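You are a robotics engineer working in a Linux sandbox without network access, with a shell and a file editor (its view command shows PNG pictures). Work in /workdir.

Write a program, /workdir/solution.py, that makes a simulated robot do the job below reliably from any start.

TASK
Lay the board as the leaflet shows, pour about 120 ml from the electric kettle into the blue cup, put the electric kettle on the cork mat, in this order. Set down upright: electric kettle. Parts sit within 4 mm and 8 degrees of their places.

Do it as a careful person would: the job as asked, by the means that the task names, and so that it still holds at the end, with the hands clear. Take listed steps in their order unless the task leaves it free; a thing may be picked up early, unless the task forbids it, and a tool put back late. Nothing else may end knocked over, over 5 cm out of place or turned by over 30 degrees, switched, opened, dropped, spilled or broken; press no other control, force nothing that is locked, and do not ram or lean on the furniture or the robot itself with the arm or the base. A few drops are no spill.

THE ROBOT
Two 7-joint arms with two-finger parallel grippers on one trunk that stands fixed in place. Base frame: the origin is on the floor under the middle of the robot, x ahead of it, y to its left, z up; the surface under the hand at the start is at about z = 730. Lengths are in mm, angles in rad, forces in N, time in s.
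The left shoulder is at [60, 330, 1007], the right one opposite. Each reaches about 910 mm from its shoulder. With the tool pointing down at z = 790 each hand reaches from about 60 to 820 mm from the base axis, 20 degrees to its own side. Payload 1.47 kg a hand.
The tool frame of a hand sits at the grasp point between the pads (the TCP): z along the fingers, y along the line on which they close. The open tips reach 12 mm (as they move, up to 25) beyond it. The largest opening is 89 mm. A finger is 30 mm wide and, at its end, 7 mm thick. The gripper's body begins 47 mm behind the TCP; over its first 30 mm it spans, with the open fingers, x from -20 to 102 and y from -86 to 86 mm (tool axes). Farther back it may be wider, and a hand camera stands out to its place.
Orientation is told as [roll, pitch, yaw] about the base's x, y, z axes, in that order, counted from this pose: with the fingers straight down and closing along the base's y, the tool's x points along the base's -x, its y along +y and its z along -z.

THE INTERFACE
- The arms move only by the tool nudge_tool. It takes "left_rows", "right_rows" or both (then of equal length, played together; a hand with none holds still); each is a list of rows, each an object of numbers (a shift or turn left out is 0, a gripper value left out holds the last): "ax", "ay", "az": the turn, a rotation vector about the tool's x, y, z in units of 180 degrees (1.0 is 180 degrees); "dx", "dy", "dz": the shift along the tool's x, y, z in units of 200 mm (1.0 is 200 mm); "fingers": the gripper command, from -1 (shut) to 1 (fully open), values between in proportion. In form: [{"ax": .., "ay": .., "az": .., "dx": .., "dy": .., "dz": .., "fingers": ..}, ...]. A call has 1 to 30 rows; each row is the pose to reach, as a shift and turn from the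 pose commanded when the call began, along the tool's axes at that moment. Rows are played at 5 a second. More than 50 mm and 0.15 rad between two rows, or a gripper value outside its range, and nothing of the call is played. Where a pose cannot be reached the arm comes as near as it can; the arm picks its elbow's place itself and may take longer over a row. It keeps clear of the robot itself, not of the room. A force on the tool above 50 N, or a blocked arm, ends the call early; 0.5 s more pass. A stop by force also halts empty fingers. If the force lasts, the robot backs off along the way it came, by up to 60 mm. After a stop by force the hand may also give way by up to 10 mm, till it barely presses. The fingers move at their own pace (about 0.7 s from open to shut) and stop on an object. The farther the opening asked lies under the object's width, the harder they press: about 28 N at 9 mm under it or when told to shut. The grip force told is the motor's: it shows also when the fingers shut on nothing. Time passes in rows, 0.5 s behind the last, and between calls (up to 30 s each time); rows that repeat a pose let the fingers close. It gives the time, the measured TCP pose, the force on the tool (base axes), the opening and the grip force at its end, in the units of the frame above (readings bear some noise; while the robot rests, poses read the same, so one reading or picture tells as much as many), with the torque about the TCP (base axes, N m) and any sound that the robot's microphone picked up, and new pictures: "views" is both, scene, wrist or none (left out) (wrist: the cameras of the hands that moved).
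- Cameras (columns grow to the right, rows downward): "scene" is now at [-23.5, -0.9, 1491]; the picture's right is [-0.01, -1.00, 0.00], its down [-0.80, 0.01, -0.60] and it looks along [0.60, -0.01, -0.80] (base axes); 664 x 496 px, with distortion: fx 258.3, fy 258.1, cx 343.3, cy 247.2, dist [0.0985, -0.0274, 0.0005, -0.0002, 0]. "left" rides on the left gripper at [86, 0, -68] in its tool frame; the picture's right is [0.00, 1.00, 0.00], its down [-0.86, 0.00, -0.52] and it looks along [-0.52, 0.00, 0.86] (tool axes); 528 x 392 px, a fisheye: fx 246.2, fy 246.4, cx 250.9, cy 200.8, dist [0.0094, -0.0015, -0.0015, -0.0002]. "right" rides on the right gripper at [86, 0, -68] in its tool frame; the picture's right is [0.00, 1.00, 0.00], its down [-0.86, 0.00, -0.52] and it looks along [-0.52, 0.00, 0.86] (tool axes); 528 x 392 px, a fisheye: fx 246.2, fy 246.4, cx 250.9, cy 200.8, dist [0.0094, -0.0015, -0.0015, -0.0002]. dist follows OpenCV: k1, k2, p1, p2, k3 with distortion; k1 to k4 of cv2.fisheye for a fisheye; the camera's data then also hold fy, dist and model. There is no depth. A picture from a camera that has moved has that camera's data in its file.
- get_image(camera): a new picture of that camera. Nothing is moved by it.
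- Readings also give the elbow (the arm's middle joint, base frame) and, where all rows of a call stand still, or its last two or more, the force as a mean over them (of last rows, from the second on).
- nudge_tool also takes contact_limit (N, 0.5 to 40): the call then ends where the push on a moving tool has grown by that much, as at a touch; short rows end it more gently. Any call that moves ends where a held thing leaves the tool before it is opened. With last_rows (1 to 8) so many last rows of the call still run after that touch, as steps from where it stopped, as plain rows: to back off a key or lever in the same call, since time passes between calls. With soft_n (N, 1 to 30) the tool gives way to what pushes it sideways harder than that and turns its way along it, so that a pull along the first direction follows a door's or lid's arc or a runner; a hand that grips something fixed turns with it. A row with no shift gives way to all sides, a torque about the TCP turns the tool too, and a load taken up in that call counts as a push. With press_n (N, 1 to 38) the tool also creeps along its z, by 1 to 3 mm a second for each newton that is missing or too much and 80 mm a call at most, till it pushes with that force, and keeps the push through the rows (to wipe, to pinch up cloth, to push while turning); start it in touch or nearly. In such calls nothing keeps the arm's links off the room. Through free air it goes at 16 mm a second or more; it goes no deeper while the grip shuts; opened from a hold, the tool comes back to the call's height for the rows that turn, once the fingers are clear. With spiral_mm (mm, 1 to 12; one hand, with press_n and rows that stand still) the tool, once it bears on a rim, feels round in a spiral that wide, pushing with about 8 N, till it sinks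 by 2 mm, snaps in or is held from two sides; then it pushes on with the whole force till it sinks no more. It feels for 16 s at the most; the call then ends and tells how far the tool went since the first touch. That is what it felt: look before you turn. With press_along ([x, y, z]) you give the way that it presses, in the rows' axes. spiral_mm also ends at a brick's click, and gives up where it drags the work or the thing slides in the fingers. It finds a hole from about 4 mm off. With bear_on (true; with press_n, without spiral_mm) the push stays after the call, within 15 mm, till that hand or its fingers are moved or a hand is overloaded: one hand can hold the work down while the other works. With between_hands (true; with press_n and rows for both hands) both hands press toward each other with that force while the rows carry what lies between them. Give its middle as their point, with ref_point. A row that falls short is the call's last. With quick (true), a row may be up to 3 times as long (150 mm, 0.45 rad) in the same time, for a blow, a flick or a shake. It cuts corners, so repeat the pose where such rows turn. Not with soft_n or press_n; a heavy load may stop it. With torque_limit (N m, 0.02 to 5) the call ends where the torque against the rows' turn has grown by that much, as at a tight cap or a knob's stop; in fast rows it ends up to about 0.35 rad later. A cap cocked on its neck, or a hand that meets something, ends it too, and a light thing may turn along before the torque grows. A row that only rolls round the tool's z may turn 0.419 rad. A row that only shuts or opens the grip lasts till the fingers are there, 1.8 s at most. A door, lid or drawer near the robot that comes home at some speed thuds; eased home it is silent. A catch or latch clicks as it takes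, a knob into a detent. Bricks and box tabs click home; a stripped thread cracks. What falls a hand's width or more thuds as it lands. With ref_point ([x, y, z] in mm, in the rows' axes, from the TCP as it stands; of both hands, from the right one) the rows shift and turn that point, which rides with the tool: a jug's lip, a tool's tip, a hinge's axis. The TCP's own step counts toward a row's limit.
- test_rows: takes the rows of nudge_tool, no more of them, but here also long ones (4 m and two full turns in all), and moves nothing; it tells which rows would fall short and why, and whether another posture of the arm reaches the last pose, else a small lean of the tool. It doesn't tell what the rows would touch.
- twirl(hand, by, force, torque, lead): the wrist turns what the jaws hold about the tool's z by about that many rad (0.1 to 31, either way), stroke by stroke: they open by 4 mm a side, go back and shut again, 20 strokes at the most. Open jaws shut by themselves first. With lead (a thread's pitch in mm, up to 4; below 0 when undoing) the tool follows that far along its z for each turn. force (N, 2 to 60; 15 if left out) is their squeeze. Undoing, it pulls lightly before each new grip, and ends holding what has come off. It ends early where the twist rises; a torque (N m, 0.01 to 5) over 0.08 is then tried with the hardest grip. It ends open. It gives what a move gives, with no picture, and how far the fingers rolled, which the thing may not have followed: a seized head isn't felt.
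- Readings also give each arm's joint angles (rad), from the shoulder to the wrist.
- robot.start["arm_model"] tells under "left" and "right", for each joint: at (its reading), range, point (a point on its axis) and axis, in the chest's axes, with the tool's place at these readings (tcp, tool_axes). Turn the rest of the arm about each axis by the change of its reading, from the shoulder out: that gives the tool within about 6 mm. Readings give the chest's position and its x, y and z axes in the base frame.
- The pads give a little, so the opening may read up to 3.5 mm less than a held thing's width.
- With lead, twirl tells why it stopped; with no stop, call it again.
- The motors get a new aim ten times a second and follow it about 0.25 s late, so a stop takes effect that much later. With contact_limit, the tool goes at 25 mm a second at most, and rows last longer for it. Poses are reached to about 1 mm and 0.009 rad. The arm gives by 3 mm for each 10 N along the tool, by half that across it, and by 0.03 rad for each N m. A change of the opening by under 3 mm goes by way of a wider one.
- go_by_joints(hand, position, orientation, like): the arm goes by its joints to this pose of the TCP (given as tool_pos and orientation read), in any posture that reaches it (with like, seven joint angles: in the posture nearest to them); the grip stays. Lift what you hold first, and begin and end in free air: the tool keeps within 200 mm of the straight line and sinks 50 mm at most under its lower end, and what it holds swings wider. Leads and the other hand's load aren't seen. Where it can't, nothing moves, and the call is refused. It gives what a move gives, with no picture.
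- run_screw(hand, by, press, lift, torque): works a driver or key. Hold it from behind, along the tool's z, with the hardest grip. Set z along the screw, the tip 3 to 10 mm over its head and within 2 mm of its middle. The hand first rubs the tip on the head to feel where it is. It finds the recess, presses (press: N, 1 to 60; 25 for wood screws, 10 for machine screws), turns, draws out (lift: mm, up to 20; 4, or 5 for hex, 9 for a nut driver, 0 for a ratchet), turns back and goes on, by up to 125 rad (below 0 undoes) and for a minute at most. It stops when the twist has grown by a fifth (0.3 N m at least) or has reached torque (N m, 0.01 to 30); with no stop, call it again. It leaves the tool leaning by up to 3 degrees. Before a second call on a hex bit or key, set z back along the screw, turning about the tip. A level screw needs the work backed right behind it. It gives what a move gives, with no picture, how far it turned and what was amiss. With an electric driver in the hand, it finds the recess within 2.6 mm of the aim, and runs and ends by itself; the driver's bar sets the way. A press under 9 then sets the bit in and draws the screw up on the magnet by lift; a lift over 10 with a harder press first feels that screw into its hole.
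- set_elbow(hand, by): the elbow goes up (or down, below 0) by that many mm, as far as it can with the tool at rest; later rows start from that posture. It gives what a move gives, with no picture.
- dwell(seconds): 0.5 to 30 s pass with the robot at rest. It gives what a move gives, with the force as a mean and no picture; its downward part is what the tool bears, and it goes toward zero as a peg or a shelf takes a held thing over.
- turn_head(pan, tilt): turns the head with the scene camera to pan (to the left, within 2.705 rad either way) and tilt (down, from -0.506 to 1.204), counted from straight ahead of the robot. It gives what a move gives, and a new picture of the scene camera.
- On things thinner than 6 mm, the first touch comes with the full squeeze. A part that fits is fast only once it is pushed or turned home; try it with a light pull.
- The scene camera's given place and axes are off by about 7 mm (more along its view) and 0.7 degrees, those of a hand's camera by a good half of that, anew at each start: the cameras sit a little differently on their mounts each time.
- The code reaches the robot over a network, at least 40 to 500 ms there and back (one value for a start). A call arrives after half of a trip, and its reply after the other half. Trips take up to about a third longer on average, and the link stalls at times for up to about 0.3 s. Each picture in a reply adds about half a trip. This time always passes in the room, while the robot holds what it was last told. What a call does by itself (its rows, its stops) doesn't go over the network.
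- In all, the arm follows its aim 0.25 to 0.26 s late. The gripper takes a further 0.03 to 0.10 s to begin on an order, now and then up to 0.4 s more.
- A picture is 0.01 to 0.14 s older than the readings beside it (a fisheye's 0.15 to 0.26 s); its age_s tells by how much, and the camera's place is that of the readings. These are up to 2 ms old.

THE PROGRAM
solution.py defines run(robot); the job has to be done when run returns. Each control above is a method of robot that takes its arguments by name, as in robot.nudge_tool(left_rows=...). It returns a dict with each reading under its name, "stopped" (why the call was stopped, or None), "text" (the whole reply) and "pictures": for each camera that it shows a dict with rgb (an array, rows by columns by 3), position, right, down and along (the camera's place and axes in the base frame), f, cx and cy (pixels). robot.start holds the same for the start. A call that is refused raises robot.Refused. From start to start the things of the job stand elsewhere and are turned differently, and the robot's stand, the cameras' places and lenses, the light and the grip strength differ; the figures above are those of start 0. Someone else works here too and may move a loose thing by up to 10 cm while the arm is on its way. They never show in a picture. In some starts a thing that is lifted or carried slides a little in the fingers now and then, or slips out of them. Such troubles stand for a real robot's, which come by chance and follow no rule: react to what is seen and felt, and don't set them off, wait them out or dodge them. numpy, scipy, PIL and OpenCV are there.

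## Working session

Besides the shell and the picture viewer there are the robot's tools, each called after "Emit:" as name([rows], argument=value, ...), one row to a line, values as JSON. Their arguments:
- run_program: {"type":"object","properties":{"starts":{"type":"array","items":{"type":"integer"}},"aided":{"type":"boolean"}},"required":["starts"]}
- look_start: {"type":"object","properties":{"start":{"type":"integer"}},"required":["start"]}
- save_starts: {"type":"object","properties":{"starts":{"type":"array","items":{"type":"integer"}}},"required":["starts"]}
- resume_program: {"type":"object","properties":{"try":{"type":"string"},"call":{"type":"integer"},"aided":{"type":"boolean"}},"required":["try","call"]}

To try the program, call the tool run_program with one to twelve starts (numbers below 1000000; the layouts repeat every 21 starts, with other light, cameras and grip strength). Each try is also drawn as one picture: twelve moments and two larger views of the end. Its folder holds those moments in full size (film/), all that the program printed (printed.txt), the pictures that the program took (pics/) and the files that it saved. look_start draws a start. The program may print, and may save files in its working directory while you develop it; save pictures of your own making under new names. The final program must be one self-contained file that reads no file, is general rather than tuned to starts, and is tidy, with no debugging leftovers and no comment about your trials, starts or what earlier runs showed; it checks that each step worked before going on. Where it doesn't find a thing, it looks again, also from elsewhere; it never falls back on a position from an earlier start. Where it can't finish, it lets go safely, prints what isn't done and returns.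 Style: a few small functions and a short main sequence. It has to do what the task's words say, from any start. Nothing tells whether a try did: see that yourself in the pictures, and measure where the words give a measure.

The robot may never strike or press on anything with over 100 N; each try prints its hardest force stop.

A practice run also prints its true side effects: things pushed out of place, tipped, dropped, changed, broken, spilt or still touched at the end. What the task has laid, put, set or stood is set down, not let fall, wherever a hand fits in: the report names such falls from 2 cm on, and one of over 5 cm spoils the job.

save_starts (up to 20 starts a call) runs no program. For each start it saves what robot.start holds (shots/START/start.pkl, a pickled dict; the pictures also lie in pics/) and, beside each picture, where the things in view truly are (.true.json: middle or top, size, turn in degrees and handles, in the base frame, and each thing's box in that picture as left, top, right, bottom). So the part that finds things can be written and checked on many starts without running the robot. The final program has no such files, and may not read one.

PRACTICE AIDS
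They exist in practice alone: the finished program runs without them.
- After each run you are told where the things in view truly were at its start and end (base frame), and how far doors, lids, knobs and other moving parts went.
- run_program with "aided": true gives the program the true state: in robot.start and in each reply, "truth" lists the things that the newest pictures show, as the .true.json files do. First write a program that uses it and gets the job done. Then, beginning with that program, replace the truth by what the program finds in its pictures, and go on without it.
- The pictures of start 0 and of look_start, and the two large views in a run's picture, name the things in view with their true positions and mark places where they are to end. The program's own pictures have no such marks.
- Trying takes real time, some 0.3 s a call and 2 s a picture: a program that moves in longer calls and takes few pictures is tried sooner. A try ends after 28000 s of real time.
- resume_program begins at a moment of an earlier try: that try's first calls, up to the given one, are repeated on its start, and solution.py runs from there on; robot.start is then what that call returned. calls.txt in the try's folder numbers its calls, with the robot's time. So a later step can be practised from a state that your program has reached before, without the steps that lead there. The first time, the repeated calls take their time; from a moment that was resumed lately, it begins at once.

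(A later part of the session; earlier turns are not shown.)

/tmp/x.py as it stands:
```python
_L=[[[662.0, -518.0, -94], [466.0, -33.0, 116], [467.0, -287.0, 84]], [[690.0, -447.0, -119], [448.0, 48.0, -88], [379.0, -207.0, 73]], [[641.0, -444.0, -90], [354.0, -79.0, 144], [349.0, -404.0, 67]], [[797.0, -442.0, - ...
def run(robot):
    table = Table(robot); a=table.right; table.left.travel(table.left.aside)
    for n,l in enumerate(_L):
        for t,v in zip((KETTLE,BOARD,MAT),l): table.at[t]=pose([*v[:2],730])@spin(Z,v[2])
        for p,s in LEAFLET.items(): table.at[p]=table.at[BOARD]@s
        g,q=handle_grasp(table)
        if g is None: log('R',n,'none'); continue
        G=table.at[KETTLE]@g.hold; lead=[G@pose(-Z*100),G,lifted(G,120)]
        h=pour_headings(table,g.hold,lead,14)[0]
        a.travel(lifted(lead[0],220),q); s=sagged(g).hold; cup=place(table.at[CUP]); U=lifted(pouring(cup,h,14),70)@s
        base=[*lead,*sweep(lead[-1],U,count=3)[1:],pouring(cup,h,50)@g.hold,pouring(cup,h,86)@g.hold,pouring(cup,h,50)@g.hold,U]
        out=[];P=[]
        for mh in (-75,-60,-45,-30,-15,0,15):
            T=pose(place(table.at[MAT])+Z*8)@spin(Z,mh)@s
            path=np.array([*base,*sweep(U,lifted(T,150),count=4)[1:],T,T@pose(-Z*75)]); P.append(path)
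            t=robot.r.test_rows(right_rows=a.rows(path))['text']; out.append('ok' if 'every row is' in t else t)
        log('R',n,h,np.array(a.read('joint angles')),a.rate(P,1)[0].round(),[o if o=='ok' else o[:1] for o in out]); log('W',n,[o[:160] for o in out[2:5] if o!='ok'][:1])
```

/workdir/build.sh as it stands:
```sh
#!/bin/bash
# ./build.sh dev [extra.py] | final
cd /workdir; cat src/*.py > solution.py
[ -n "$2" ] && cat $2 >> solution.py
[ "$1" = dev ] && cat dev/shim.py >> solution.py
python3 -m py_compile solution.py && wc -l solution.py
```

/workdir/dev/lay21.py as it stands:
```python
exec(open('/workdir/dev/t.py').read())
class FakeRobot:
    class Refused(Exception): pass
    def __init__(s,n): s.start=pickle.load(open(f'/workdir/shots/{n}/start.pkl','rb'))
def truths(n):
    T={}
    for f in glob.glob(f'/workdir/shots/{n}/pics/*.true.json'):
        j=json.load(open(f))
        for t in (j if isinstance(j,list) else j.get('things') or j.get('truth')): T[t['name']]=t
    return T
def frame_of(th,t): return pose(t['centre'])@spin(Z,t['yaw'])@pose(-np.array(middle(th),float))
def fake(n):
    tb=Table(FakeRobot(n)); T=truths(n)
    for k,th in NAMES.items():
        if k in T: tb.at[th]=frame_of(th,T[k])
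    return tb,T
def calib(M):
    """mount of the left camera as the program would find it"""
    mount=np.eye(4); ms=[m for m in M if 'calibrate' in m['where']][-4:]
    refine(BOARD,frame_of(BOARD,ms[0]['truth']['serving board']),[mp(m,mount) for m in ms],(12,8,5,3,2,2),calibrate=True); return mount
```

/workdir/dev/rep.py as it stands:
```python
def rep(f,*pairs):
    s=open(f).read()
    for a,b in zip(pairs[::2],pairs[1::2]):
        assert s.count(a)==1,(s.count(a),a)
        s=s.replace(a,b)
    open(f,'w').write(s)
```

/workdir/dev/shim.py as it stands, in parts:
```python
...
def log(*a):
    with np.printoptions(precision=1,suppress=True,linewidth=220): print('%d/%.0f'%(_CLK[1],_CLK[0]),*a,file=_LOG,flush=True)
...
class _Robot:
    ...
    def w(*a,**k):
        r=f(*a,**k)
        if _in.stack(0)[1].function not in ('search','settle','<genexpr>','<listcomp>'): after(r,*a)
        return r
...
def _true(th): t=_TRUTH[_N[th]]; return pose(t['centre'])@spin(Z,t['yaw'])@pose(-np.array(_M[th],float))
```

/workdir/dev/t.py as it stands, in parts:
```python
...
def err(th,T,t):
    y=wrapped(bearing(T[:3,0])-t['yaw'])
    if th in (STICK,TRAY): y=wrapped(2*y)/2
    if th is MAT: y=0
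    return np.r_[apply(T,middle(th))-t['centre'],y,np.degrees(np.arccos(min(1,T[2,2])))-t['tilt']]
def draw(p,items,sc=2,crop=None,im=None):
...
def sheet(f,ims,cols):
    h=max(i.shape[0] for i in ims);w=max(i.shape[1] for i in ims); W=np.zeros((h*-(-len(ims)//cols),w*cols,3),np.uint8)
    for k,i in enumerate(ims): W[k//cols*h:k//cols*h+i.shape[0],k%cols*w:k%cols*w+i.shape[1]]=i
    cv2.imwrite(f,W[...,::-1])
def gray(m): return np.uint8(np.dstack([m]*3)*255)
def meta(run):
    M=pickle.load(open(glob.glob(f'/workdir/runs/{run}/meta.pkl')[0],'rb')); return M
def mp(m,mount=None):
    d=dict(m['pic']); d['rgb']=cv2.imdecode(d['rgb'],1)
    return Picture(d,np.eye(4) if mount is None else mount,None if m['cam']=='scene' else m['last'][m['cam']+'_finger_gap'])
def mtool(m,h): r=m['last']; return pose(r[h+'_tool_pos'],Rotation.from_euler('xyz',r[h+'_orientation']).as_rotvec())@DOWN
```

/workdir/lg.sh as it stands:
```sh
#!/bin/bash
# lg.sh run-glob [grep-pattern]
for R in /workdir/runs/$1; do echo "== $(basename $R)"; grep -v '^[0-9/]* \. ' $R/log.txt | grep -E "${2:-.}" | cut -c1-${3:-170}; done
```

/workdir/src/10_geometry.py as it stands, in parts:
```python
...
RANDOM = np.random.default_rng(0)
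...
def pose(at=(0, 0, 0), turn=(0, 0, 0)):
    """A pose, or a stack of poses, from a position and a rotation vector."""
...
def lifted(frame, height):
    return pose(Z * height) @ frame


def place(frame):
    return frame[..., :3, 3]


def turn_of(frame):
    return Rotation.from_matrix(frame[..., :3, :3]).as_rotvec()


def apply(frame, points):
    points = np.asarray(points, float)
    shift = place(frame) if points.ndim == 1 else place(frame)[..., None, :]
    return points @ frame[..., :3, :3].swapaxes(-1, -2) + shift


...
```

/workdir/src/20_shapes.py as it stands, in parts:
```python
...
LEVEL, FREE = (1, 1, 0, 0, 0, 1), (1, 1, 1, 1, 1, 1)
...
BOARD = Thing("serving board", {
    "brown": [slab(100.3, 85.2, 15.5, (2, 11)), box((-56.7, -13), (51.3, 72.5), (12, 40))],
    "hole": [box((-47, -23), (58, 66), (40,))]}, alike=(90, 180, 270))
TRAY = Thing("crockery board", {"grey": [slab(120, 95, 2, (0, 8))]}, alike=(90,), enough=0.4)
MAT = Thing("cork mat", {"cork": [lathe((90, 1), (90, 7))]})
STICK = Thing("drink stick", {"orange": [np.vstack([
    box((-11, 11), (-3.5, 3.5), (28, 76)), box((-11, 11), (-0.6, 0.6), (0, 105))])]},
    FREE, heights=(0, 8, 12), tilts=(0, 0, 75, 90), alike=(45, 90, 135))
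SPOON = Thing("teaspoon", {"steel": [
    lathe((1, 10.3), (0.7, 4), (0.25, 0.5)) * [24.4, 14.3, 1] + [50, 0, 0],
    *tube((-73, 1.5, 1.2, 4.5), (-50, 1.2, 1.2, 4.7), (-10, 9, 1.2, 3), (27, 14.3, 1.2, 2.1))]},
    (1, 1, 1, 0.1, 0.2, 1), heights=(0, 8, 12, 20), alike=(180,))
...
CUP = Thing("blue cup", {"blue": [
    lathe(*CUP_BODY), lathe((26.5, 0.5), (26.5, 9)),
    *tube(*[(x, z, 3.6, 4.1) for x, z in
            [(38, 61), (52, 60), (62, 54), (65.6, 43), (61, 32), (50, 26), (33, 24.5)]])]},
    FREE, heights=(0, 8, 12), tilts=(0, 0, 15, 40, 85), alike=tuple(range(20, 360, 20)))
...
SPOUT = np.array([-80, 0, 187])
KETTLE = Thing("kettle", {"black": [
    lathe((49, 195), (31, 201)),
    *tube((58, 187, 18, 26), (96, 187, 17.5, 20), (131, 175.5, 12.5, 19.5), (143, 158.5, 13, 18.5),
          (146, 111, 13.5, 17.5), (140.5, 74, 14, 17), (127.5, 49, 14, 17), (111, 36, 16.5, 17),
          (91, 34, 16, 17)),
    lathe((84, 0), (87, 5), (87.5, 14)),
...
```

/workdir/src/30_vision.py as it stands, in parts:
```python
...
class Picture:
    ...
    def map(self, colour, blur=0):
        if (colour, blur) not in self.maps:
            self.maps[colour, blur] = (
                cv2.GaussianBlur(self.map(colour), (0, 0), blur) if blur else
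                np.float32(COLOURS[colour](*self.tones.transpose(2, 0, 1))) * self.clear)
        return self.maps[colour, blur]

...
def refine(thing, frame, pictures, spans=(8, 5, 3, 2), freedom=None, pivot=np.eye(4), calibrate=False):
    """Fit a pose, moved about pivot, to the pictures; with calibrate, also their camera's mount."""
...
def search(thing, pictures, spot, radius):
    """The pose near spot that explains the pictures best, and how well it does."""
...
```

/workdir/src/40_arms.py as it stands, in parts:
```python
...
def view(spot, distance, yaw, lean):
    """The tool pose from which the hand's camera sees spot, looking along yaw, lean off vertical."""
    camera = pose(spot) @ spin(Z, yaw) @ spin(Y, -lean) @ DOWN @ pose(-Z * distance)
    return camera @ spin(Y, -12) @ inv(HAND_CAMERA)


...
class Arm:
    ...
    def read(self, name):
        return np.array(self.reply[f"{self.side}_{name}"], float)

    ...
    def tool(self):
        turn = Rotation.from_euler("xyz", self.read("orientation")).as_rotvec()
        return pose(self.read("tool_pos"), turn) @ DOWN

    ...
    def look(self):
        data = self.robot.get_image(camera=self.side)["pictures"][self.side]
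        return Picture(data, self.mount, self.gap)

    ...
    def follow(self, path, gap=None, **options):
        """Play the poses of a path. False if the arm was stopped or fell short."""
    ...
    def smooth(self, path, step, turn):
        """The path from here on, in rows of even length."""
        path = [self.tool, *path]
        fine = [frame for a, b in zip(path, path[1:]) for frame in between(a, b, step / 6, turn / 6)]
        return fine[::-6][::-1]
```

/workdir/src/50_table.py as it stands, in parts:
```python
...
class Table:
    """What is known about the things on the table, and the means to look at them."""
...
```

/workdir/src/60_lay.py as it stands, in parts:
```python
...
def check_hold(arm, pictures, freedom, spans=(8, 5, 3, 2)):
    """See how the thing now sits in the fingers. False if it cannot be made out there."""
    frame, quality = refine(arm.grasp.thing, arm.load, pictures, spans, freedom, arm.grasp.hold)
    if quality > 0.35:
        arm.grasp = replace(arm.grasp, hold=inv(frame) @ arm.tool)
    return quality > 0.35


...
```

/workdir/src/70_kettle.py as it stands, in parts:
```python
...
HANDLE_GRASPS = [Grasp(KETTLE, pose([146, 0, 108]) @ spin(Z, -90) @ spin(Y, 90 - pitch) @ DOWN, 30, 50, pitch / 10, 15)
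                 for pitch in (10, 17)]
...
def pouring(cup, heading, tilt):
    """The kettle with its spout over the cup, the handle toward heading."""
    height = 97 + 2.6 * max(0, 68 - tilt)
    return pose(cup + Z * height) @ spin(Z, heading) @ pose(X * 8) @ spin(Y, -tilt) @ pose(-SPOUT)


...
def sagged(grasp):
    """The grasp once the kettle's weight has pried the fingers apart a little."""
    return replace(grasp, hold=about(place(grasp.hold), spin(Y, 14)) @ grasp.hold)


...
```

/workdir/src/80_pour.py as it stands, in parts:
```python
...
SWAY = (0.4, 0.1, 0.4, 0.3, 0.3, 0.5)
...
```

Emit:
run_program(starts=[1,15,19], aided=true)

```text
start 1: the program ran to its end; ended at 569 s after 331 calls; force stops 0; side effects: none; picture: runs/016_start1/film.png
truly, at the start (base frame, mm): serving board middle [448.0, 48.0, 750.0], turned -88.0 degrees; drink stick middle [343.0, 316.0, 790.0], turned -90.0 degrees; long teaspoon middle [394.0, 231.0, 757.0], turned 0.0 degrees; blue cup middle [547.0, 304.0, 766.0], turned -91.0 degrees; electric kettle middle [672.0, -479.0, 831.0], turned -119.0 degrees; cork mat middle [379.0, -207.0, 734.0], turned 73.0 degrees; crockery board middle [393.0, 316.0, 748.0], turned -90.0 degrees; cup middle [664.0, -117.0, 767.0], turned -86.0 degrees
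truly, at the end (base frame, mm): serving board middle [448.0, 48.0, 750.0], turned -88.0 degrees; drink stick middle [508.0, 86.0, 794.0], turned -88.0 degrees; long teaspoon middle [451.0, -22.0, 749.0], turned 2.0 degrees; blue cup middle [421.0, 68.0, 778.0], turned -92.0 degrees; electric kettle middle [399.0, -231.0, 839.0], turned -48.0 degrees; cork mat middle [379.0, -207.0, 734.0], turned 73.0 degrees; kettle switch middle [437.0, -273.0, 937.0], turned to 0.0 degrees (shut 0.0, open 14.0); kettle lid middle [376.0, -204.0, 932.0], turned to -0.0 degrees (shut 0.0, open 82.0)
truly, parts that move: kettle switch turns from 0 (shut) to 14 (open) degrees: -0 at the start, -0 to -0 on the way, 0 at the end; kettle lid turns from 0 (shut) to 82 (open) degrees: -0 at the start, -0 to -0 on the way, -0 at the end
Stopped, as the kettle does not stand on the mat. Not done: put the kettle on the mat, check the result.

start 15: the program ran to its end; ended at 501 s after 304 calls; force stops 0; side effects: none; picture: runs/016_start15/film.png
truly, at the start (base frame, mm): serving board middle [350.0, 26.0, 750.0], turned -24.0 degrees; drink stick middle [268.0, 299.0, 790.0], turned -86.0 degrees; long teaspoon middle [325.0, 219.0, 757.0], turned 4.0 degrees; blue cup middle [459.0, 376.0, 764.0], turned -13.0 degrees; electric kettle middle [727.0, -433.0, 831.0], turned -88.0 degrees; cork mat middle [409.0, -296.0, 734.0], turned -18.0 degrees; crockery board middle [318.0, 303.0, 748.0], turned -86.0 degrees; cup middle [614.0, -117.0, 767.0], turned -86.0 degrees
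truly, at the end (base frame, mm): serving board middle [350.0, 26.0, 750.0], turned -24.0 degrees; drink stick middle [344.0, 97.0, 794.0], turned -24.0 degrees; long teaspoon middle [414.0, -3.0, 749.0], turned 65.0 degrees; blue cup middle [323.0, 10.0, 778.0], turned -24.0 degrees; electric kettle middle [437.0, -317.0, 839.0], turned -46.0 degrees; cork mat middle [409.0, -295.0, 734.0], turned -18.0 degrees; kettle switch middle [476.0, -358.0, 937.0], turned to 0.0 degrees (shut 0.0, open 14.0); kettle lid middle [413.0, -292.0, 932.0], turned to -0.0 degrees (shut 0.0, open 82.0)
truly, parts that move: kettle lid turns from 0 (shut) to 82 (open) degrees: -0 at the start, -0 to -0 on the way, -0 at the end; kettle switch turns from 0 (shut) to 14 (open) degrees: -0 at the start, -0 to -0 on the way, 0 at the end
Stopped, as the kettle does not stand on the mat. Not done: put the kettle on the mat, check the result.

start 19: the program ran to its end; ended at 200 s after 110 calls; force stops 0; side effects: none; picture: runs/016_start19/film.png
truly, at the start (base frame, mm): serving board middle [365.0, -17.0, 750.0], turned -72.0 degrees; drink stick middle [281.0, 303.0, 790.0], turned -99.0 degrees; long teaspoon middle [317.0, 211.0, 757.0], turned -9.0 degrees; blue cup middle [508.0, 331.0, 758.0], turned 73.0 degrees; electric kettle middle [713.0, -418.0, 831.0], turned 108.0 degrees; cork mat middle [393.0, -299.0, 734.0], turned -175.0 degrees; crockery board middle [330.0, 295.0, 748.0], turned -99.0 degrees; cup middle [614.0, -117.0, 767.0], turned -86.0 degrees; saucer middle [613.0, -100.0, 741.0], turned -90.0 degrees; kettle switch middle [695.0, -364.0, 929.0], turned to -0.0 degrees (shut 0.0, open 14.0); silver sachet middle [587.0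, 48.0, 733.0]
truly, at the end (base frame, mm): serving board middle [366.0, -18.0, 750.0], turned -72.0 degrees; drink stick middle [414.0, 34.0, 794.0], turned -72.0 degrees; long teaspoon middle [386.0, -85.0, 749.0], turned 18.0 degrees; blue cup middle [508.0, 331.0, 758.0], turned 73.0 degrees; electric kettle middle [713.0, -418.0, 831.0], turned 108.0 degrees; cork mat middle [393.0, -299.0, 734.0], turned -175.0 degrees; kettle switch middle [695.0, -364.0, 929.0], turned to -0.0 degrees (shut 0.0, open 14.0)
truly, parts that move: kettle switch turns from 0 (shut) to 14 (open) degrees: -0 at the start, -0 to -0 on the way, -0 at the end
Stopped, as no room to grasp the blue cup. Not done: lay the board, pour the water, put the kettle on the mat, check the result.
```

```bash
cd /workdir; ./lg.sh '016*' '=|!|seated|inhand' 150 | grep -v put_on_mat | awk '{$1=$1};1'; grep put_on_mat runs/016_start1/log.txt | head -16 | cut -c1-200| awk '{$1=$1};1'
```

```text
== 016_start1
33/63 inhand drink stick [ 0.2 -0.4 -0.9 -0.4 0.2]
37/71 inhand drink stick [ 0.4 0.1 -0.4 0. 0.2]
43/82 ! nu l [508.2 86.1 809.6] F [ 0. -0.5 0.5] T [-0.05, 0.01, 0.0] g 7.0 28.1 set_in_place<lay<lay_board row 12 (left hand): the force on the to
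56/105 seated? drink stick [-0.5 1. 0.8] [1.2 1.7]
56/105 seated? teaspoon [ 13. -15. -10.1] [20.3 8.3]
76/138 inhand teaspoon [-1.5 0.5 0.2 0.7 0.3]
80/147 inhand teaspoon [-1.2 0.1 0.3 0.7 -0.9]
82/152 ! nu l [454.9 -21.8 769.8] F [-0.3 -1.1 -1.3] T [0.01, 0.0, 0.02] g 6.9 27.4 set_in_place<lay<lay_board row 10 (left hand): the force on the to
95/177 seated? drink stick [-1.2 0.8 1.4] [1.5 0.7]
95/177 seated? teaspoon [0. 0.2 2.8] [1.1 2.6]
95/177 seated? blue cup [0. 0. 0.] [0. 0.]
116/218 inhand blue cup [-0.5 0.7 -0.1 -0.2 0.3]
120/227 inhand blue cup [-0.5 1.4 0.7 -0. 0.2]
124/234 ! nu l [421.2 82.1 808.4] F [-0.3 0.4 0. ] T [-0.02, 0.05, -0.01] g 79.4 28.0 set_in_place<lay<lay_board row 9 (left hand): the force on th
136/257 seated? drink stick [-0.6 1. 1.8] [1.4 2.6]
136/257 seated? teaspoon [ 0. -0.2 1.5] [0.6 2.2]
136/257 seated? blue cup [ 0.1 -1. 1.5] [1.2 0.3]
180/343 ! nu r [ 492.6 -95.9 1015.3] F [ 0. 0.3 -10.3] T [-0.27, -0.12, -0.01] g 27.5 27.9 fill_cup<pour ["right hand out of reach, approached a
182/344 ! nu r [ 492.1 -96. 1015.8] F [ 0.2 -1.4 -10. ] T [-0.24, -0.13, -0.02] g 27.5 28.9 fill_cup<pour ["right hand out of reach, approached a
184/346 ! nu r [ 492.1 -96. 1015.8] F [ 0.3 0.1 -10.7] T [-0.3, -0.12, -0.02] g 27.5 28.0 fill_cup<pour ["right hand out of reach, approached as
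186/347 ! nu r [ 492.1 -96. 1015.8] F [ 0.6 0.2 -10.1] T [-0.3, -0.1, 0.01] g 27.5 27.8 fill_cup<pour ["right hand out of reach, approached as f
188/349 ! nu r [ 492.1 -96. 1015.8] F [ 0.5 -0.3 -9.5] T [-0.28, -0.11, 0.02] g 27.5 28.2 fill_cup<pour ["right hand out of reach, approached as fa
190/350 ! nu r [ 492.1 -96. 1015.8] F [ 0.3 -0.7 -10.6] T [-0.27, -0.12, 0.03] g 27.5 27.8 fill_cup<pour ["right hand out of reach, approached as
273/439 =water 116.90225039801457
274/439 ! test_rows ['every row is in reach']
284/464 ! test_rows ['every row is in reach']
294/485 ! test_rows ['every row is in reach']
304/506 ! test_rows ['every row is in reach']
314/528 ! test_rows ['every row is in reach']
325/551 ! test_rows ['every row is in reach']
327/558 ! nu r [ 483. -310.1 835.1] F [-0.2 -0.2 -8.1] T [-0.76, -0.8, -0.04] g 27.3 28.2 put_back row 22 (right hand): the force on the tool change
331/569 =FINAL [ 0.7 -0.9 0.5 0. 0. ] [-0.6 0. 0.3 0. 0. ] [ 1.3 -0.9 0. 4. 0. ] kettle [-4.4 3.1 7.5] 0
331/569 =real time 981 cpu 52
== 016_start15
33/56 inhand drink stick [ 0.2 1.4 -0.9 0.4 0. ]
37/63 inhand drink stick [-0.8 0.7 -0.6 -0.1 0.1]
43/71 ! nu l [343.2 97. 809.8] F [-0.2 -0.8 0.3] T [-0.03, -0.02, 0.01] g 6.8 24.0 set_in_place<lay<lay_board row 10 (left hand): the force on the
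56/93 seated? drink stick [ 1. -0.2 2.3] [1.4 1. ]
56/93 seated? teaspoon [-1.6 0.7 0. ] [1.7 3. ]
76/123 inhand teaspoon [-1. 0.5 0.6 1.4 -1.8]
80/131 inhand teaspoon [-0.8 0. 0.1 0.8 -1.7]
84/137 ! nu l [415. 1.2 770.3] F [ 0.1 -0.7 0.9] T [0.02, 0.03, 0.01] g 6.8 23.4 set_in_place<lay<lay_board row 11 (left hand): the force on the t
97/161 seated? drink stick [ 1. -0.6 0.5] [1.2 3.9]
97/161 seated? teaspoon [-1.2 -0. 2.2] [1.5 1.1]
97/161 seated? blue cup [0. 0. 0.] [0. 0.]
133/233 inhand blue cup [-0.4 0.1 2. 0.2 0.1]
137/244 inhand blue cup [-1.4 0.4 1.3 0.1 -0.8]
139/248 ! nu l [307.9 16.8 810.1] F [ 0. -0.1 0. ] T [0.01, -0.01, 0.0] g 79.0 23.8 set_in_place<lay<lay_board row 9 (left hand): the force on the
151/268 seated? drink stick [ 0.7 -0.4 1.9] [1.1 0.7]
151/268 seated? teaspoon [-1.1 -0.3 1.5] [1.3 1.1]
151/268 seated? blue cup [ 0.9 -0.7 2.2] [1.5 0.6]
245/377 =water 127.18532619796025
246/377 ! test_rows ['every row is in reach']
257/407 ! test_rows ['every row is in reach']
267/426 ! test_rows ['every row is in reach']
277/445 ! test_rows ['every row is in reach']
287/465 ! test_rows ['every row is in reach']
298/486 ! test_rows ['every row is in reach']
300/493 ! nu r [ 504.3 -406. 851.2] F [-0.5 0.1 -7.7] T [-0.83, -0.74, -0.01] g 32.4 23.7 put_back row 20 (right hand): the force on the tool chang
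304/501 =FINAL [-0.8 -0.1 0.5 0. 0. ] [-0.1 0.5 0.3 1. 0. ] [-1.4 1.3 0. 0. 0. ] kettle [2.6 4.3 7.5] 0
304/501 =real time 821 cpu 54
== 016_start19
34/58 inhand drink stick [ 0. -0.2 -0.4 0.5 0.1]
38/66 inhand drink stick [-0.2 -0.1 -0.4 0.1 -0.7]
44/75 ! nu l [414.3 35.1 809.7] F [ 0.2 -0.6 0. ] T [0.0, 0.04, -0.01] g 6.8 27.7 set_in_place<lay<lay_board row 11 (left hand): the force on the to
57/97 seated? drink stick [ 0.3 -0.7 1. ] [0.8 1.9]
57/97 seated? teaspoon [ -7.1 -10.9 2.4] [13.1 7.6]
78/130 inhand teaspoon [ 0.6 -0.1 0.5 0.1 -1.8]
84/148 inhand teaspoon [ 0.3 -0.3 0.3 -0.2 -1.8]
86/152 ! nu l [392. -83.6 769.7] F [ 0.2 0.3 -0.4] T [-0.01, 0.05, -0.01] g 6.7 27.8 set_in_place<lay<lay_board row 10 (left hand): the force on the
99/173 seated? drink stick [ 0.2 -0.7 0.9] [0.8 1. ]
99/173 seated? teaspoon [-1.3 -0.8 1.2] [1.5 0.8]
99/173 seated? blue cup [0. 0. 0.] [0. 0.]
110/200 =FINAL [0.1 0.4 0.5 0. 0. ] [1.6 0.4 0.3 0. 0. ] [-172. -337.7 20. -145. -84. ] kettle [ 331.3 -153.7 -0.5] 0
110/200 =real time 213 cpu 22
275/445 . nu r [ 484.3 -306. 914.8] F [-0.6 0.2 -8.5] T [-0.82, -0.81, 0.03] g 27.8 28.1 carry<put_on_mat
276/447 . go l [ 343.5 20.4 1034.8] F [ 1. 0. -0.2] T [0.01, 0.02, -0.01] g 89.0 0.0 travel<watch<put_on_mat
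277/447 refine kettle pic 98 q 0.25 [ 6.9 -10.4 3.6 -4. 2.1] check_hold<mat_stays<put_on_mat
277/447 refine cork mat pic 98 q 1.00 [0. 0.2 0. 0. 0. ] track<mat_stays<put_on_mat
278/450 . nu r [ 482.6 -311.2 870.8] F [-0.7 -0.3 -8.6] T [-0.79, -0.79, 0.0] g 27.8 28.2 lower_kettle<put_on_mat
279/455 ! nu r [ 483.1 -311. 835.8] F [-0.1 -0.3 -6.3] T [-0.7, -0.69, 0.03] g 27.8 28.1 lower_kettle<put_on_mat row 21 (right hand): the force on the tool changed by as much as was asked; the
280/456 ! nu r [ 482.6 -310.4 835.5] F [-1.2 0.2 -6.8] T [-0.73, -0.63, 0.06] g 27.8 28.0 lower_kettle<put_on_mat row 3 (right hand): the force on the tool changed by as much as was asked; the
281/458 ! nu r [ 482.8 -311.2 834.7] F [-0.3 0.5 -6.8] T [-0.7, -0.7, 0.05] g 27.6 28.0 lower_kettle<put_on_mat row 4 (right hand): the force on the tool changed by as much as was asked; the
282/461 . nu r [ 481.5 -309.6 895.8] F [ 0.7 0.3 -9.1] T [-0.84, -0.86, 0.0] g 28.0 28.1 put_on_mat
283/464 . go l [ 330.5 479.7 1150. ] F [-0.4 0. 0.5] T [-0.01, 0.0, 0.03] g 89.0 0.1 travel<put_on_mat
285/466 . nu r [ 483.7 -310.5 914.7] F [ 0.3 -0.1 -9. ] T [-0.79, -0.82, -0.01] g 28.0 27.9 carry<put_on_mat
286/469 . go l [ 339.5 15.2 1034.8] F [-0.4 0.4 0.1] T [-0.03, -0.01, 0.02] g 89.0 0.1 travel<watch<put_on_mat
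287/469 refine kettle pic 99 q 0.27 [ 8.1 -8.8 5.8 -3.3 2.4] check_hold<mat_stays<put_on_mat
287/469 refine cork mat pic 99 q 1.00 [-0.3 0.7 0. 0. 0. ] track<mat_stays<put_on_mat
288/472 . nu r [ 481.5 -309.8 870.6] F [ 0.3 -0.4 -8.1] T [-0.81, -0.84, -0.02] g 28.0 27.6 lower_kettle<put_on_mat
289/477 ! nu r [ 481.9 -309.6 835.9] F [ 0.3 0.7 -6.9] T [-0.68, -0.69, -0.02] g 28.0 27.5 lower_kettle<put_on_mat row 21 (right hand): the force on the tool changed by as much as was asked; the
```

```bash
cd /workdir && grep -E '^(16[0-9]|17[0-9]|180|19[0-9]|20[0-6])/' runs/016_start1/log.txt | grep -v 'blue cup' | cut -c1-330| awk '{$1=$1};1' | cut -c1-260; python3 - <<'E'
exec(open('/workdir/dev/t.py').read())
M=meta('016_start1'); o=None
for i,m in enumerate(M):
    t=m['truth'].get('blue cup'); k=(t['centre'],t['yaw'],t['tilt'])
    if k!=o: print(i,m['call'],m['where'][:30],k)
    o=k
E
```

```text
160/310 refine serving board pic 43 q 0.72 [-0.5 -0.9 0. 0.1 0. ] track<bring_to_cup<bring_to_cup<pour
161/318 . nu r [ 528.3 -237.7 988.4] F [ -0.4 0.5 -10.1] T [-1.28, -0.27, -0.01] g 30.0 28.1 carry<bring_to_cup<bring_to_cup<pour
162/320 . nu r [ 506.1 -151.4 1006.5] F [ 0.7 0.1 -9.4] T [-1.17, -0.45, -0.01] g 30.0 28.2 carry<bring_to_cup<bring_to_cup<pour
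163/321 . nu l [ 386. 176.3 1020.3] F [-0.4 1.2 0.5] T [-0.01, 0.05, 0.02] g 89.0 0.0 bring_to_cup<bring_to_cup<pour
164/321 refine serving board pic 44 q 0.67 [ 0.2 -0.7 0. -0.1 0. ] track<bring_to_cup<bring_to_cup<pour
165/321 water 0.0 tilt 13.9 [ 2.7 -6.9 286.8]
165/321 refine kettle pic 45 q 0.46 [1.8 4.7 3.7 4.2 3. ] check_hold<fill_cup<pour
166/325 . nu r [ 517.2 -153.4 954.4] F [-0.3 0. -9.7] T [-1.1, -0.42, 0.02] g 30.0 27.8 fill_cup<pour
167/325 water 0.0 tilt 17.7 [ 2.5 -7.1 227.2]
167/325 refine kettle pic 46 q 0.90 [-1.1 -0.7 0.2 -0.2 -0.5] check_hold<fill_cup<pour
168/327 . nu r [ 511.7 -150.1 971.5] F [-1. -0.2 -9.1] T [-1.05, -0.41, -0.01] g 30.0 28.1 fill_cup<pour
169/327 water 0.0 tilt 22.5 [ 3. -8.7 215.8]
169/327 refine kettle pic 47 q 0.87 [-1. -0.4 0.8 -0.1 -0.5] check_hold<fill_cup<pour
170/330 . nu r [ 510.4 -143.9 983.7] F [ -0.4 -0.4 -10.3] T [-0.9, -0.35, -0.01] g 30.0 27.6 fill_cup<pour
171/330 water 0.0 tilt 30.5 [ 2.2 -6.6 194.5]
171/330 refine kettle pic 48 q 0.83 [-2.1 0.6 0.7 -0.1 -0.5] check_hold<fill_cup<pour
172/333 . nu r [ 508.1 -137.4 994.3] F [ -0.1 -0.3 -10. ] T [-0.75, -0.31, 0.01] g 30.0 27.4 fill_cup<pour
173/333 water 0.0 tilt 38.5 [ 3.5 -9. 173.6]
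173/333 refine kettle pic 49 q 0.86 [-0.9 -0.3 0.4 -0.5 -0.6] check_hold<fill_cup<pour
174/336 . nu r [ 501.3 -122.8 1005.1] F [-0.3 0.3 -9.7] T [-0.6, -0.21, 0.0] g 28.4 28.1 fill_cup<pour
175/336 water 0.0 tilt 46.5 [ 0.4 -6.9 153.1]
175/336 refine kettle pic 50 q 0.78 [-1.2 -0. 0.3 -0.4 -0.4] check_hold<fill_cup<pour
176/338 . nu r [ 500.3 -112.9 1010.4] F [ 0.4 0.4 -9.9] T [-0.47, -0.25, 0.0] g 27.5 27.3 fill_cup<pour
177/338 water 0.0 tilt 51.7 [ 4.2 -7.5 138.8]
177/338 refine kettle pic 51 q 0.73 [-1.7 -0.1 0.7 -0.4 -1.2] check_hold<fill_cup<pour
178/341 . nu r [ 492.8 -99.1 1016.8] F [ -0.2 0. -10.1] T [-0.33, -0.12, -0.03] g 27.5 27.9 fill_cup<pour
179/341 water 0.0 tilt 57.7 [ 0.9 -7.5 124.4]
179/341 refine kettle pic 52 q 0.62 [ 3.7 -8.6 2.3 -0.3 1.9] check_hold<fill_cup<pour
180/343 ! nu r [ 492.6 -95.9 1015.3] F [ 0. 0.3 -10.3] T [-0.27, -0.12, -0.01] g 27.5 27.9 fill_cup<pour ["right hand out of reach, approached as far as the arm can: row 2 (row 2: the arm would meet the robot's body; short by 8.0 mm and 0.017 rad)"]
190/350 ! nu r [ 492.1 -96. 1015.8] F [ 0.3 -0.7 -10.6] T [-0.27, -0.12, 0.03] g 27.5 27.8 fill_cup<pour ["right hand out of reach, approached as far as the arm can: row 1 (row 1: the arm would meet the robot's body; short by 7.0 mm and 0.0 rad)"]
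191/352 . nu r [ 503.4 -124.4 1012.1] F [ 0.4 0. -9.7] T [-0.49, -0.21, -0.05] g 27.5 27.7 pour
192/357 . nu r [ 505.6 -150.4 1005.9] F [ 0.3 0. -9.3] T [-1.25, -0.44, 0.02] g 28.3 27.9 pour
192/357 headings [ 18. 23.2 27.5 34.8 41.1 34.8 27.8 16.1 8.7 7.1 7. 7. 7.3 7.4 216.9 245.6] [ 0. 0. 0. 0. 0. 0. 0. 0. 0. 0. 0. 16.6 19.1 19.8 19.8 19.8] -60
193/358 . go l [ 391.4 254.1 1067.1] F [0.8 0.3 0.7] T [0.01, -0.03, -0.04] g 89.0 0.0 travel<watch<bring_to_cup<bring_to_cup<pour
194/358 refine serving board pic 58 q 0.65 [-0.8 -1.2 0. -0.1 0. ] track<bring_to_cup<bring_to_cup<pour
195/361 . nu r [ 544.9 -132.4 1005.1] F [ 0.6 0.2 -9.5] T [-1.07, -0.66, -0.02] g 29.1 27.6 carry<bring_to_cup<bring_to_cup<pour
196/362 . nu l [ 403.1 179.1 1019.9] F [-0.2 0.2 0. ] T [0.0, 0.04, 0.01] g 89.0 0.1 bring_to_cup<bring_to_cup<pour
197/362 refine serving board pic 59 q 0.65 [ 0. -1.1 0. -0. 0. ] track<bring_to_cup<bring_to_cup<pour
198/362 water 0.0 tilt 13.4 [ 3.6 -6.6 287.8]
198/362 refine kettle pic 60 q 0.22 [ 0.1 -7.3 0.5 -3.5 11.8] check_hold<fill_cup<pour
199/365 . nu r [ 545.9 -133.8 968.6] F [ 0.3 -0.7 -9.3] T [-0.99, -0.65, -0.02] g 29.1 28.1 fill_cup<pour
200/365 water 0.0 tilt 21.4 [ 4. -8.7 217.6]
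200/365 refine kettle pic 61 q 0.45 [-2.1 -1.1 -2.1 1.2 4.2] check_hold<fill_cup<pour
201/368 . nu r [ 554.4 -128.9 973.2] F [ 0.4 0.6 -10.4] T [-0.95, -0.57, -0.03] g 29.1 28.0 fill_cup<pour
202/368 water 0.0 tilt 25.2 [ 3.7 -6.3 209.1]
202/368 refine kettle pic 62 q 0.83 [-1. -1. 1.3 -0.8 -0.5] check_hold<fill_cup<pour
203/371 . nu r [ 544.1 -128.4 982.7] F [ -0.5 0. -10.7] T [-0.85, -0.51, 0.01] g 29.1 28.8 fill_cup<pour
204/371 water 0.0 tilt 28.4 [ 4. -6.3 200.4]
204/371 refine kettle pic 63 q 0.83 [-2.6 0.5 3.2 -1.7 -0.5] check_hold<fill_cup<pour
205/374 . nu r [ 541. -122.1 992.8] F [ 0.2 -0.3 -9.2] T [-0.71, -0.44, 0.04] g 29.1 28.0 fill_cup<pour
206/374 water 0.0 tilt 36.4 [ 4.3 -7.2 178.8]
206/374 refine kettle pic 64 q 0.87 [-2.5 -0.5 0.7 -0.7 -0.7] check_hold<fill_cup<pour
0 3 survey<lay_board ([547.0, 304.0, 766.0], -91.0, 0)
32 116 look<_look2<set_in_place<lay<l ([546.0, 304.0, 766.0], -91.0, 0)
33 120 look<_look2<set_in_place<lay<l ([423.0, 67.0, 800.0], -88.0, 0)
34 130 look<_look2<circle<circle_boar ([422.0, 67.0, 778.0], -88.0, 0)
46 167 look<_look2<fill_cup<pour ([421.0, 68.0, 778.0], -92.0, 0)
```

```bash
cd /workdir && grep -E '^(18[0-9])/' runs/016_start1/log.txt | grep -v ' nu ' | awk '{$1=$1};1' | cut -c1-100; cat > /tmp/a.py <<'E'
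exec(open('/workdir/dev/lay21.py').read())
M=meta('016_start1'); mount=calib(M); ims=[]
for i in (45,52,57,98):
    p=mp(M[i],mount); ims+=[draw(p,[],1)[::-1,::-1],gray(p.map('black'))[::-1,::-1]]
sheet('/tmp/a.png',[i[20:340,80:470] for i in ims],4)
E
python3 /tmp/a.py
```

```text
181/343 refine blue cup pic 53 q 0.76 [ 2. -3.3 0. -0.8 0. ] fill_cup<pour
181/343 water 0.0 tilt 60.3 [ 5.2 -15.9 119.8]
181/343 refine kettle pic 53 q 0.60 [ 5.9 -10.9 2.2 0.2 1.7] check_hold<fill_cup<pour
183/344 refine blue cup pic 54 q 0.79 [ 2.3 -3.6 0. -0.9 0. ] fill_cup<pour
183/344 water 0.0 tilt 60.6 [ 4.8 -19.5 119.4]
183/344 refine kettle pic 54 q 0.59 [ 6.2 -13.1 2.7 0.5 1.6] check_hold<fill_cup<pour
185/346 refine blue cup pic 55 q 0.80 [ 2.3 -3.6 0. -0.9 0. ] fill_cup<pour
185/346 water 0.0 tilt 60.6 [ 5.2 -22. 119.1]
185/346 refine kettle pic 55 q 0.59 [ 7.2 -15. 2.6 0.6 1.8] check_hold<fill_cup<pour
187/347 refine blue cup pic 56 q 0.77 [ 2.4 -3.6 0. -0.9 0. ] fill_cup<pour
187/347 water 0.0 tilt 60.8 [ 5.8 -24.2 118.8]
187/347 refine kettle pic 56 q 0.60 [ 5.1 -18.1 2.9 1.2 2.1] check_hold<fill_cup<pour
189/349 refine blue cup pic 57 q 0.80 [ 2.2 -3.6 0. -0.7 0. ] fill_cup<pour
189/349 water 0.0 tilt 61.1 [ 6.7 -26.7 118.1]
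189/349 refine kettle pic 57 q 0.62 [ 12.4 -40.3 4.1 16.4 13.5] check_hold<fill_cup<pour
```

View /tmp/a.png

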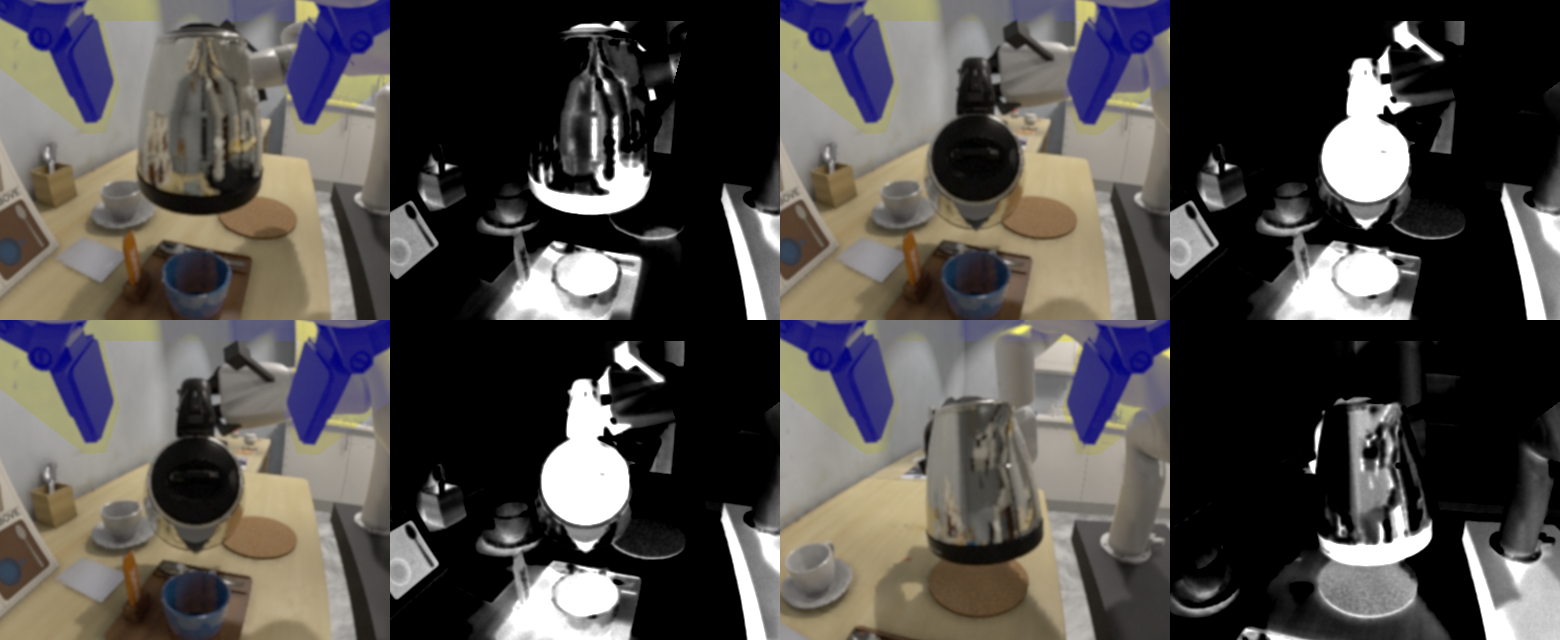

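```bash
cd /workdir && cat > dev/pourlog.py <<'E'
import sys,re,glob
for f in sorted(sum([glob.glob(f'/workdir/runs/{g}/log.txt') for g in sys.argv[1:]],[])):
    out=[];w=None
    for l in open(f):
        m=re.search(r' water ([\d.]+) tilt ([\d.]+)',l)
        if m: w=m.groups()
        m=re.search(r'refine kettle.* q ([\d.]+) \[(.*?)\] check_hold.*fill',l)
        if m and w:
            e=list(map(float,m[2].split())); out.append('%d°%s:%d/%d'%(float(w[1]),'' if float(w[0])==0 else '(%d)'%float(w[0]),round(sum(x*x for x in e[:3])**.5),round(e[4])))
    print(f.split('/')[-2],' '.join(out))
E
python3 dev/pourlog.py '014*' '016_start1' 016_start15
```

```text
014_start10 14°:3/0 21°:1/0 28°:2/0 37°:1/0 44°:2/0 52°:2/0 51°:2/0 58°:4/0 62°:6/-1 63°:2/0 65°:4/-1 66°:6/-1 67°:5/-1 68°:4/-1 70°:5/-1 71°:4/-1 73°:3/-1 75°:3/0 76°:4/-1 77°(25):4/0 78°(53):2/1 78°(49):3/-1 77°(58):5/0 78°(63):6/0 77°(66):4/0 78°(70):3/0 79°(77):4/0 79°(83):4/0 79°(91):5/0 78°(97):6/0 79°(96):3/1 80°(106):5/-1 79°(112):3/0 80°(116):4/0
014_start2 14°:5/1 17°:3/0 24°:3/-1 31°:3/-1 40°:3/0 47°:3/0 50°:4/0 57°:9/0 62°:14/1 64°:10/1 64°:9/0 65°:9/-1 66°:9/-1 67°:11/-2 68°:10/-2 69°:12/-4 69°:9/-3 71°:8/-3 73°:10/-1 76°:6/0 78°(25):7/1 80°(43):6/1 79°(56):6/2 79°(60):5/1 79°(61):5/1 79°(64):6/2 79°(70):6/1 80°(73):5/1 80°(84):6/2 80°(91):6/1 80°(104):6/2 80°(96):6/2 79°(95):6/1 80°(93):6/2 81°(104):7/1 81°(107):7/1 81°(112):7/2
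014_start7 13°:1/0 23°:1/0 32°:2/0 40°:1/0 45°:1/0 49°:1/0 51°:1/-1 57°:5/0 62°:8/1 63°:3/0 63°:11/0 65°:9/0 66°:8/-1 68°:11/0 69°:9/0 71°:8/-2 71°:7/0 73°:6/-1 74°:11/0 77°:4/1 79°(39):5/1 79°(37):4/1 79°(51):6/1 78°(63):4/2 79°(63):4/1 78°(66):4/2 79°(69):5/2 80°(75):5/1 79°(78):5/1 80°(84):5/1 80°(94):5/2 80°(98):5/1 80°(103):5/2 81°(107):5/2 81°(111):5/1 80°(114):7/1 81°(115):7/1
016_start1 13°:6/3 17°:1/0 22°:1/0 30°:2/0 38°:1/-1 46°:1/0 51°:2/-1 57°:10/2 60°:13/2 60°:15/2 60°:17/2 60°:19/2 61°:42/14 13°:7/12 21°:3/4 25°:2/0 28°:4/0 36°:3/-1 44°:3/-1 51°:0/0 57°:4/-1 62°:3/1 64°:4/-1 64°:4/0 66°:3/-1 67°:4/0 68°:3/0 70°:4/0 71°:3/0 74°:5/2 77°:6/2 79°:5/2 80°(25):6/2 80°(46):6/3 80°(53):6/3 81°(58):5/3 80°(61):5/2 80°(68):6/3 81°(72):6/4 82°(73):7/5 83°(80):17/6 84°(94):19/7 85°(98):12/8 85°(94):16/8 86°(96):9/6 85°(104):16/8 87°(111):10/6 85°(116):10/5 85°(120):16/8
016_start15 14°:2/-1 25°:2/0 33°:4/-1 40°:3/0 49°:2/-1 55°:3/1 56°:2/-1 57°:2/-2 62°:12/7 71°:4/0 66°:5/0 67°:5/0 68°:6/1 71°:6/0 72°:6/0 73°:3/-1 74°:4/0 76°:6/-2 76°:6/-1 78°(47):5/-3 76°(68):8/-4 74°(76):6/-3 76°(81):6/-3 76°(87):5/-2 76°(87):3/-1 78°(92):5/-1 78°(100):3/0 78°(105):5/0 78°(105):3/0 79°(110):4/-1 79°(116):3/0 80°(118):4/0
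```

```bash
cd /workdir && python3 - <<'E'
exec(open('dev/rep.py').read())
rep('src/70_kettle.py','height = 97 + 2.6 * max(0, 68 - tilt)','height = np.interp(tilt, (20, 45, 68), (285, 165, 97))')
exec(open('/workdir/dev/lay21.py').read())
m=calib(meta('016_start1'))
open('/tmp/x.py','w').write('''
def run(robot):
    table=Table(robot); table.left.mount[:]=np.array(%s)
    robot.get_image(camera="scene"); table.left.look()
    for th in (BOARD,TRAY,MAT,CUP,STICK,SPOON): table.at[th]=_true(th)
    arm=table.right; arm.grasp=sagged(HANDLE_GRASPS[0]); cup=place(table.at[CUP]); heading=-60
    for tilt in (14,38,60,76,86):
        arm.follow(arm.smooth([lifted(pouring(cup,heading,tilt),10)@arm.grasp.hold],10,.04))
        table.right.look(); robot.get_image(camera="scene")
        for yaw,lean in ((0,57),(-25,50),(-45,50),(-65,50),(30,50)):
            g=view(cup+Z*140,250,heading+yaw,lean)
            table.left.follow(table.left.smooth([view(cup+Z*140,280,heading+yaw/2,lean),g] if yaw>=0 else [g],30,.12)); table.left.look()
''' % m.round(5).tolist())
E
./build.sh dev /tmp/x.py
```

```text
1294 solution.py
```

Emit:
resume_program(try="016_start1", call=162, aided=true)

```text
start 1: the program ran to its end; ended at 396 s after 67 calls; force stops 0; side effects: kettle tipped; kettle is still touched; picture: runs/017_start1/film.png
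truly, at the start (base frame, mm): serving board middle [448.0, 48.0, 750.0], turned -88.0 degrees; drink stick middle [343.0, 316.0, 790.0], turned -90.0 degrees; long teaspoon middle [394.0, 231.0, 757.0], turned 0.0 degrees; blue cup middle [547.0, 304.0, 766.0], turned -91.0 degrees; electric kettle middle [672.0, -479.0, 831.0], turned -119.0 degrees; cork mat middle [379.0, -207.0, 734.0], turned 73.0 degrees; crockery board middle [393.0, 316.0, 748.0], turned -90.0 degrees; cup middle [664.0, -117.0, 767.0], turned -86.0 degrees
truly, at the end (base frame, mm): serving board middle [448.0, 48.0, 750.0], turned -88.0 degrees; drink stick middle [508.0, 86.0, 794.0], turned -88.0 degrees; long teaspoon middle [451.0, -22.0, 749.0], turned 2.0 degrees; blue cup middle [422.0, 67.0, 778.0], turned -88.0 degrees; electric kettle middle [454.0, 4.0, 962.0], turned -42.0 degrees; cork mat middle [379.0, -207.0, 734.0], turned 73.0 degrees; kettle switch middle [413.0, 72.0, 1043.0], turned to -0.0 degrees (shut 0.0, open 14.0); kettle lid middle [397.0, 85.0, 953.0], turned to -0.0 degrees (shut 0.0, open 82.0); crockery board middle [392.0, 316.0, 748.0], turned -90.0 degrees; silver sachet middle [637.0, 48.0, 733.0]
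truly, parts that move: kettle switch turns from 0 (shut) to 14 (open) degrees: -0 at the start, -0 to -0 on the way, -0 at the end; kettle lid turns from 0 (shut) to 82 (open) degrees: -0 at the start, -0 to -0 on the way, -0 at the end
```

```bash
cd /workdir && ./lg.sh '017*' '!' 250| awk '{$1=$1};1'; cat > /tmp/a.py <<'E'
exec(open('/workdir/dev/lay21.py').read())
mount=calib(meta('016_start1')); M=meta('017_start1')[2:]; ims=[]
np.set_printoptions(precision=0)
for k in range(5):
    g=M[7*k:7*k+7]; t=g[-1]['truth']['electric kettle']; tool=mtool(g[0],'right')
    ps=[mp(m,mount) for m in g[2:]]
    K0=tool@inv(sagged(HANDLE_GRASPS[0]).hold if k==0 else hold)
    K,q=refine(KETTLE,K0,ps,(20,20,12,12,6,3,3),FREE); hold=inv(K)@tool
    d=inv(HANDLE_GRASPS[0].hold)@hold
    print('tilt',t['tilt'],'all q%.2f'%q,err(KETTLE,K,t),'hold shift',place(hold)-place(HANDLE_GRASPS[0].hold),np.degrees(turn_of(hold@inv(HANDLE_GRASPS[0].hold))))
    for p in ps:
        E=[]
        for j in range(6):
            f=K@hold@pose(RANDOM.normal(0,2,3),RANDOM.normal(0,.03,3))@inv(hold)
            for _ in range(3): f,q=refine(KETTLE,f,[p],(20,12,6,3),SWAY,hold)
            E.append(norm(apply(f,SPOUT)-apply(K,SPOUT)))
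        print('  q%.2f'%q,np.sort(E)[[2,5]],end='')
    print()
    if k in (0,2,4): ims+=[draw(mp(g[0]),[(KETTLE,K)],1)[::-1,::-1][:,:][::1][40:360,0:528]]+[draw(p,[(KETTLE,K)],1)[::-1,::-1][20:340,150:410] for p in ps[1:]]
cv2.imwrite('/tmp/a.png',np.vstack([np.hstack(ims[5*i:5*i+5]) for i in range(3)])[...,::-1])
E
python3 /tmp/a.py
```

```text
== 017_start1
tilt 8 all q0.24 [ 5.  5. -0.  6. 14.] hold shift [ -2. -13. -21.] [ 10.  20. -11.]
  q0.58 [32. 33.]  q0.41 [ 5. 31.]  q0.38 [19. 32.]  q0.88 [32. 36.]  q0.44 [35. 68.]
tilt 31 all q0.42 [-5.  3. -3.  4.  6.] hold shift [  6.  -4. -11.] [-4. 14. -9.]
  q0.85 [21. 21.]  q0.72 [21. 39.]  q0.81 [23. 23.]  q0.84 [22. 22.]  q0.88 [21. 21.]
tilt 49 all q0.75 [-2.  1.  1. -0. -0.] hold shift [-1.  2.  1.] [-4.  3. -5.]
  q0.57 [3. 3.]  q0.77 [1. 1.]  q0.80 [1. 1.]  q0.84 [1. 1.]  q0.78 [1. 1.]
tilt 64 all q0.70 [-1.  0.  1. -1.  0.] hold shift [-2.  2.  2.] [-4.  3. -5.]
  q0.71 [5. 6.]  q0.75 [4. 4.]  q0.74 [1. 1.]  q0.82 [1. 1.]  q0.63 [ 1. 10.]
tilt 74 all q0.67 [-1.  1.  1. -0.  1.] hold shift [-1.  2.  2.] [-4.  3. -5.]
  q0.70 [1. 2.]  q0.75 [3. 3.]  q0.72 [1. 1.]  q0.78 [1. 1.]  q0.57 [2. 2.]
```

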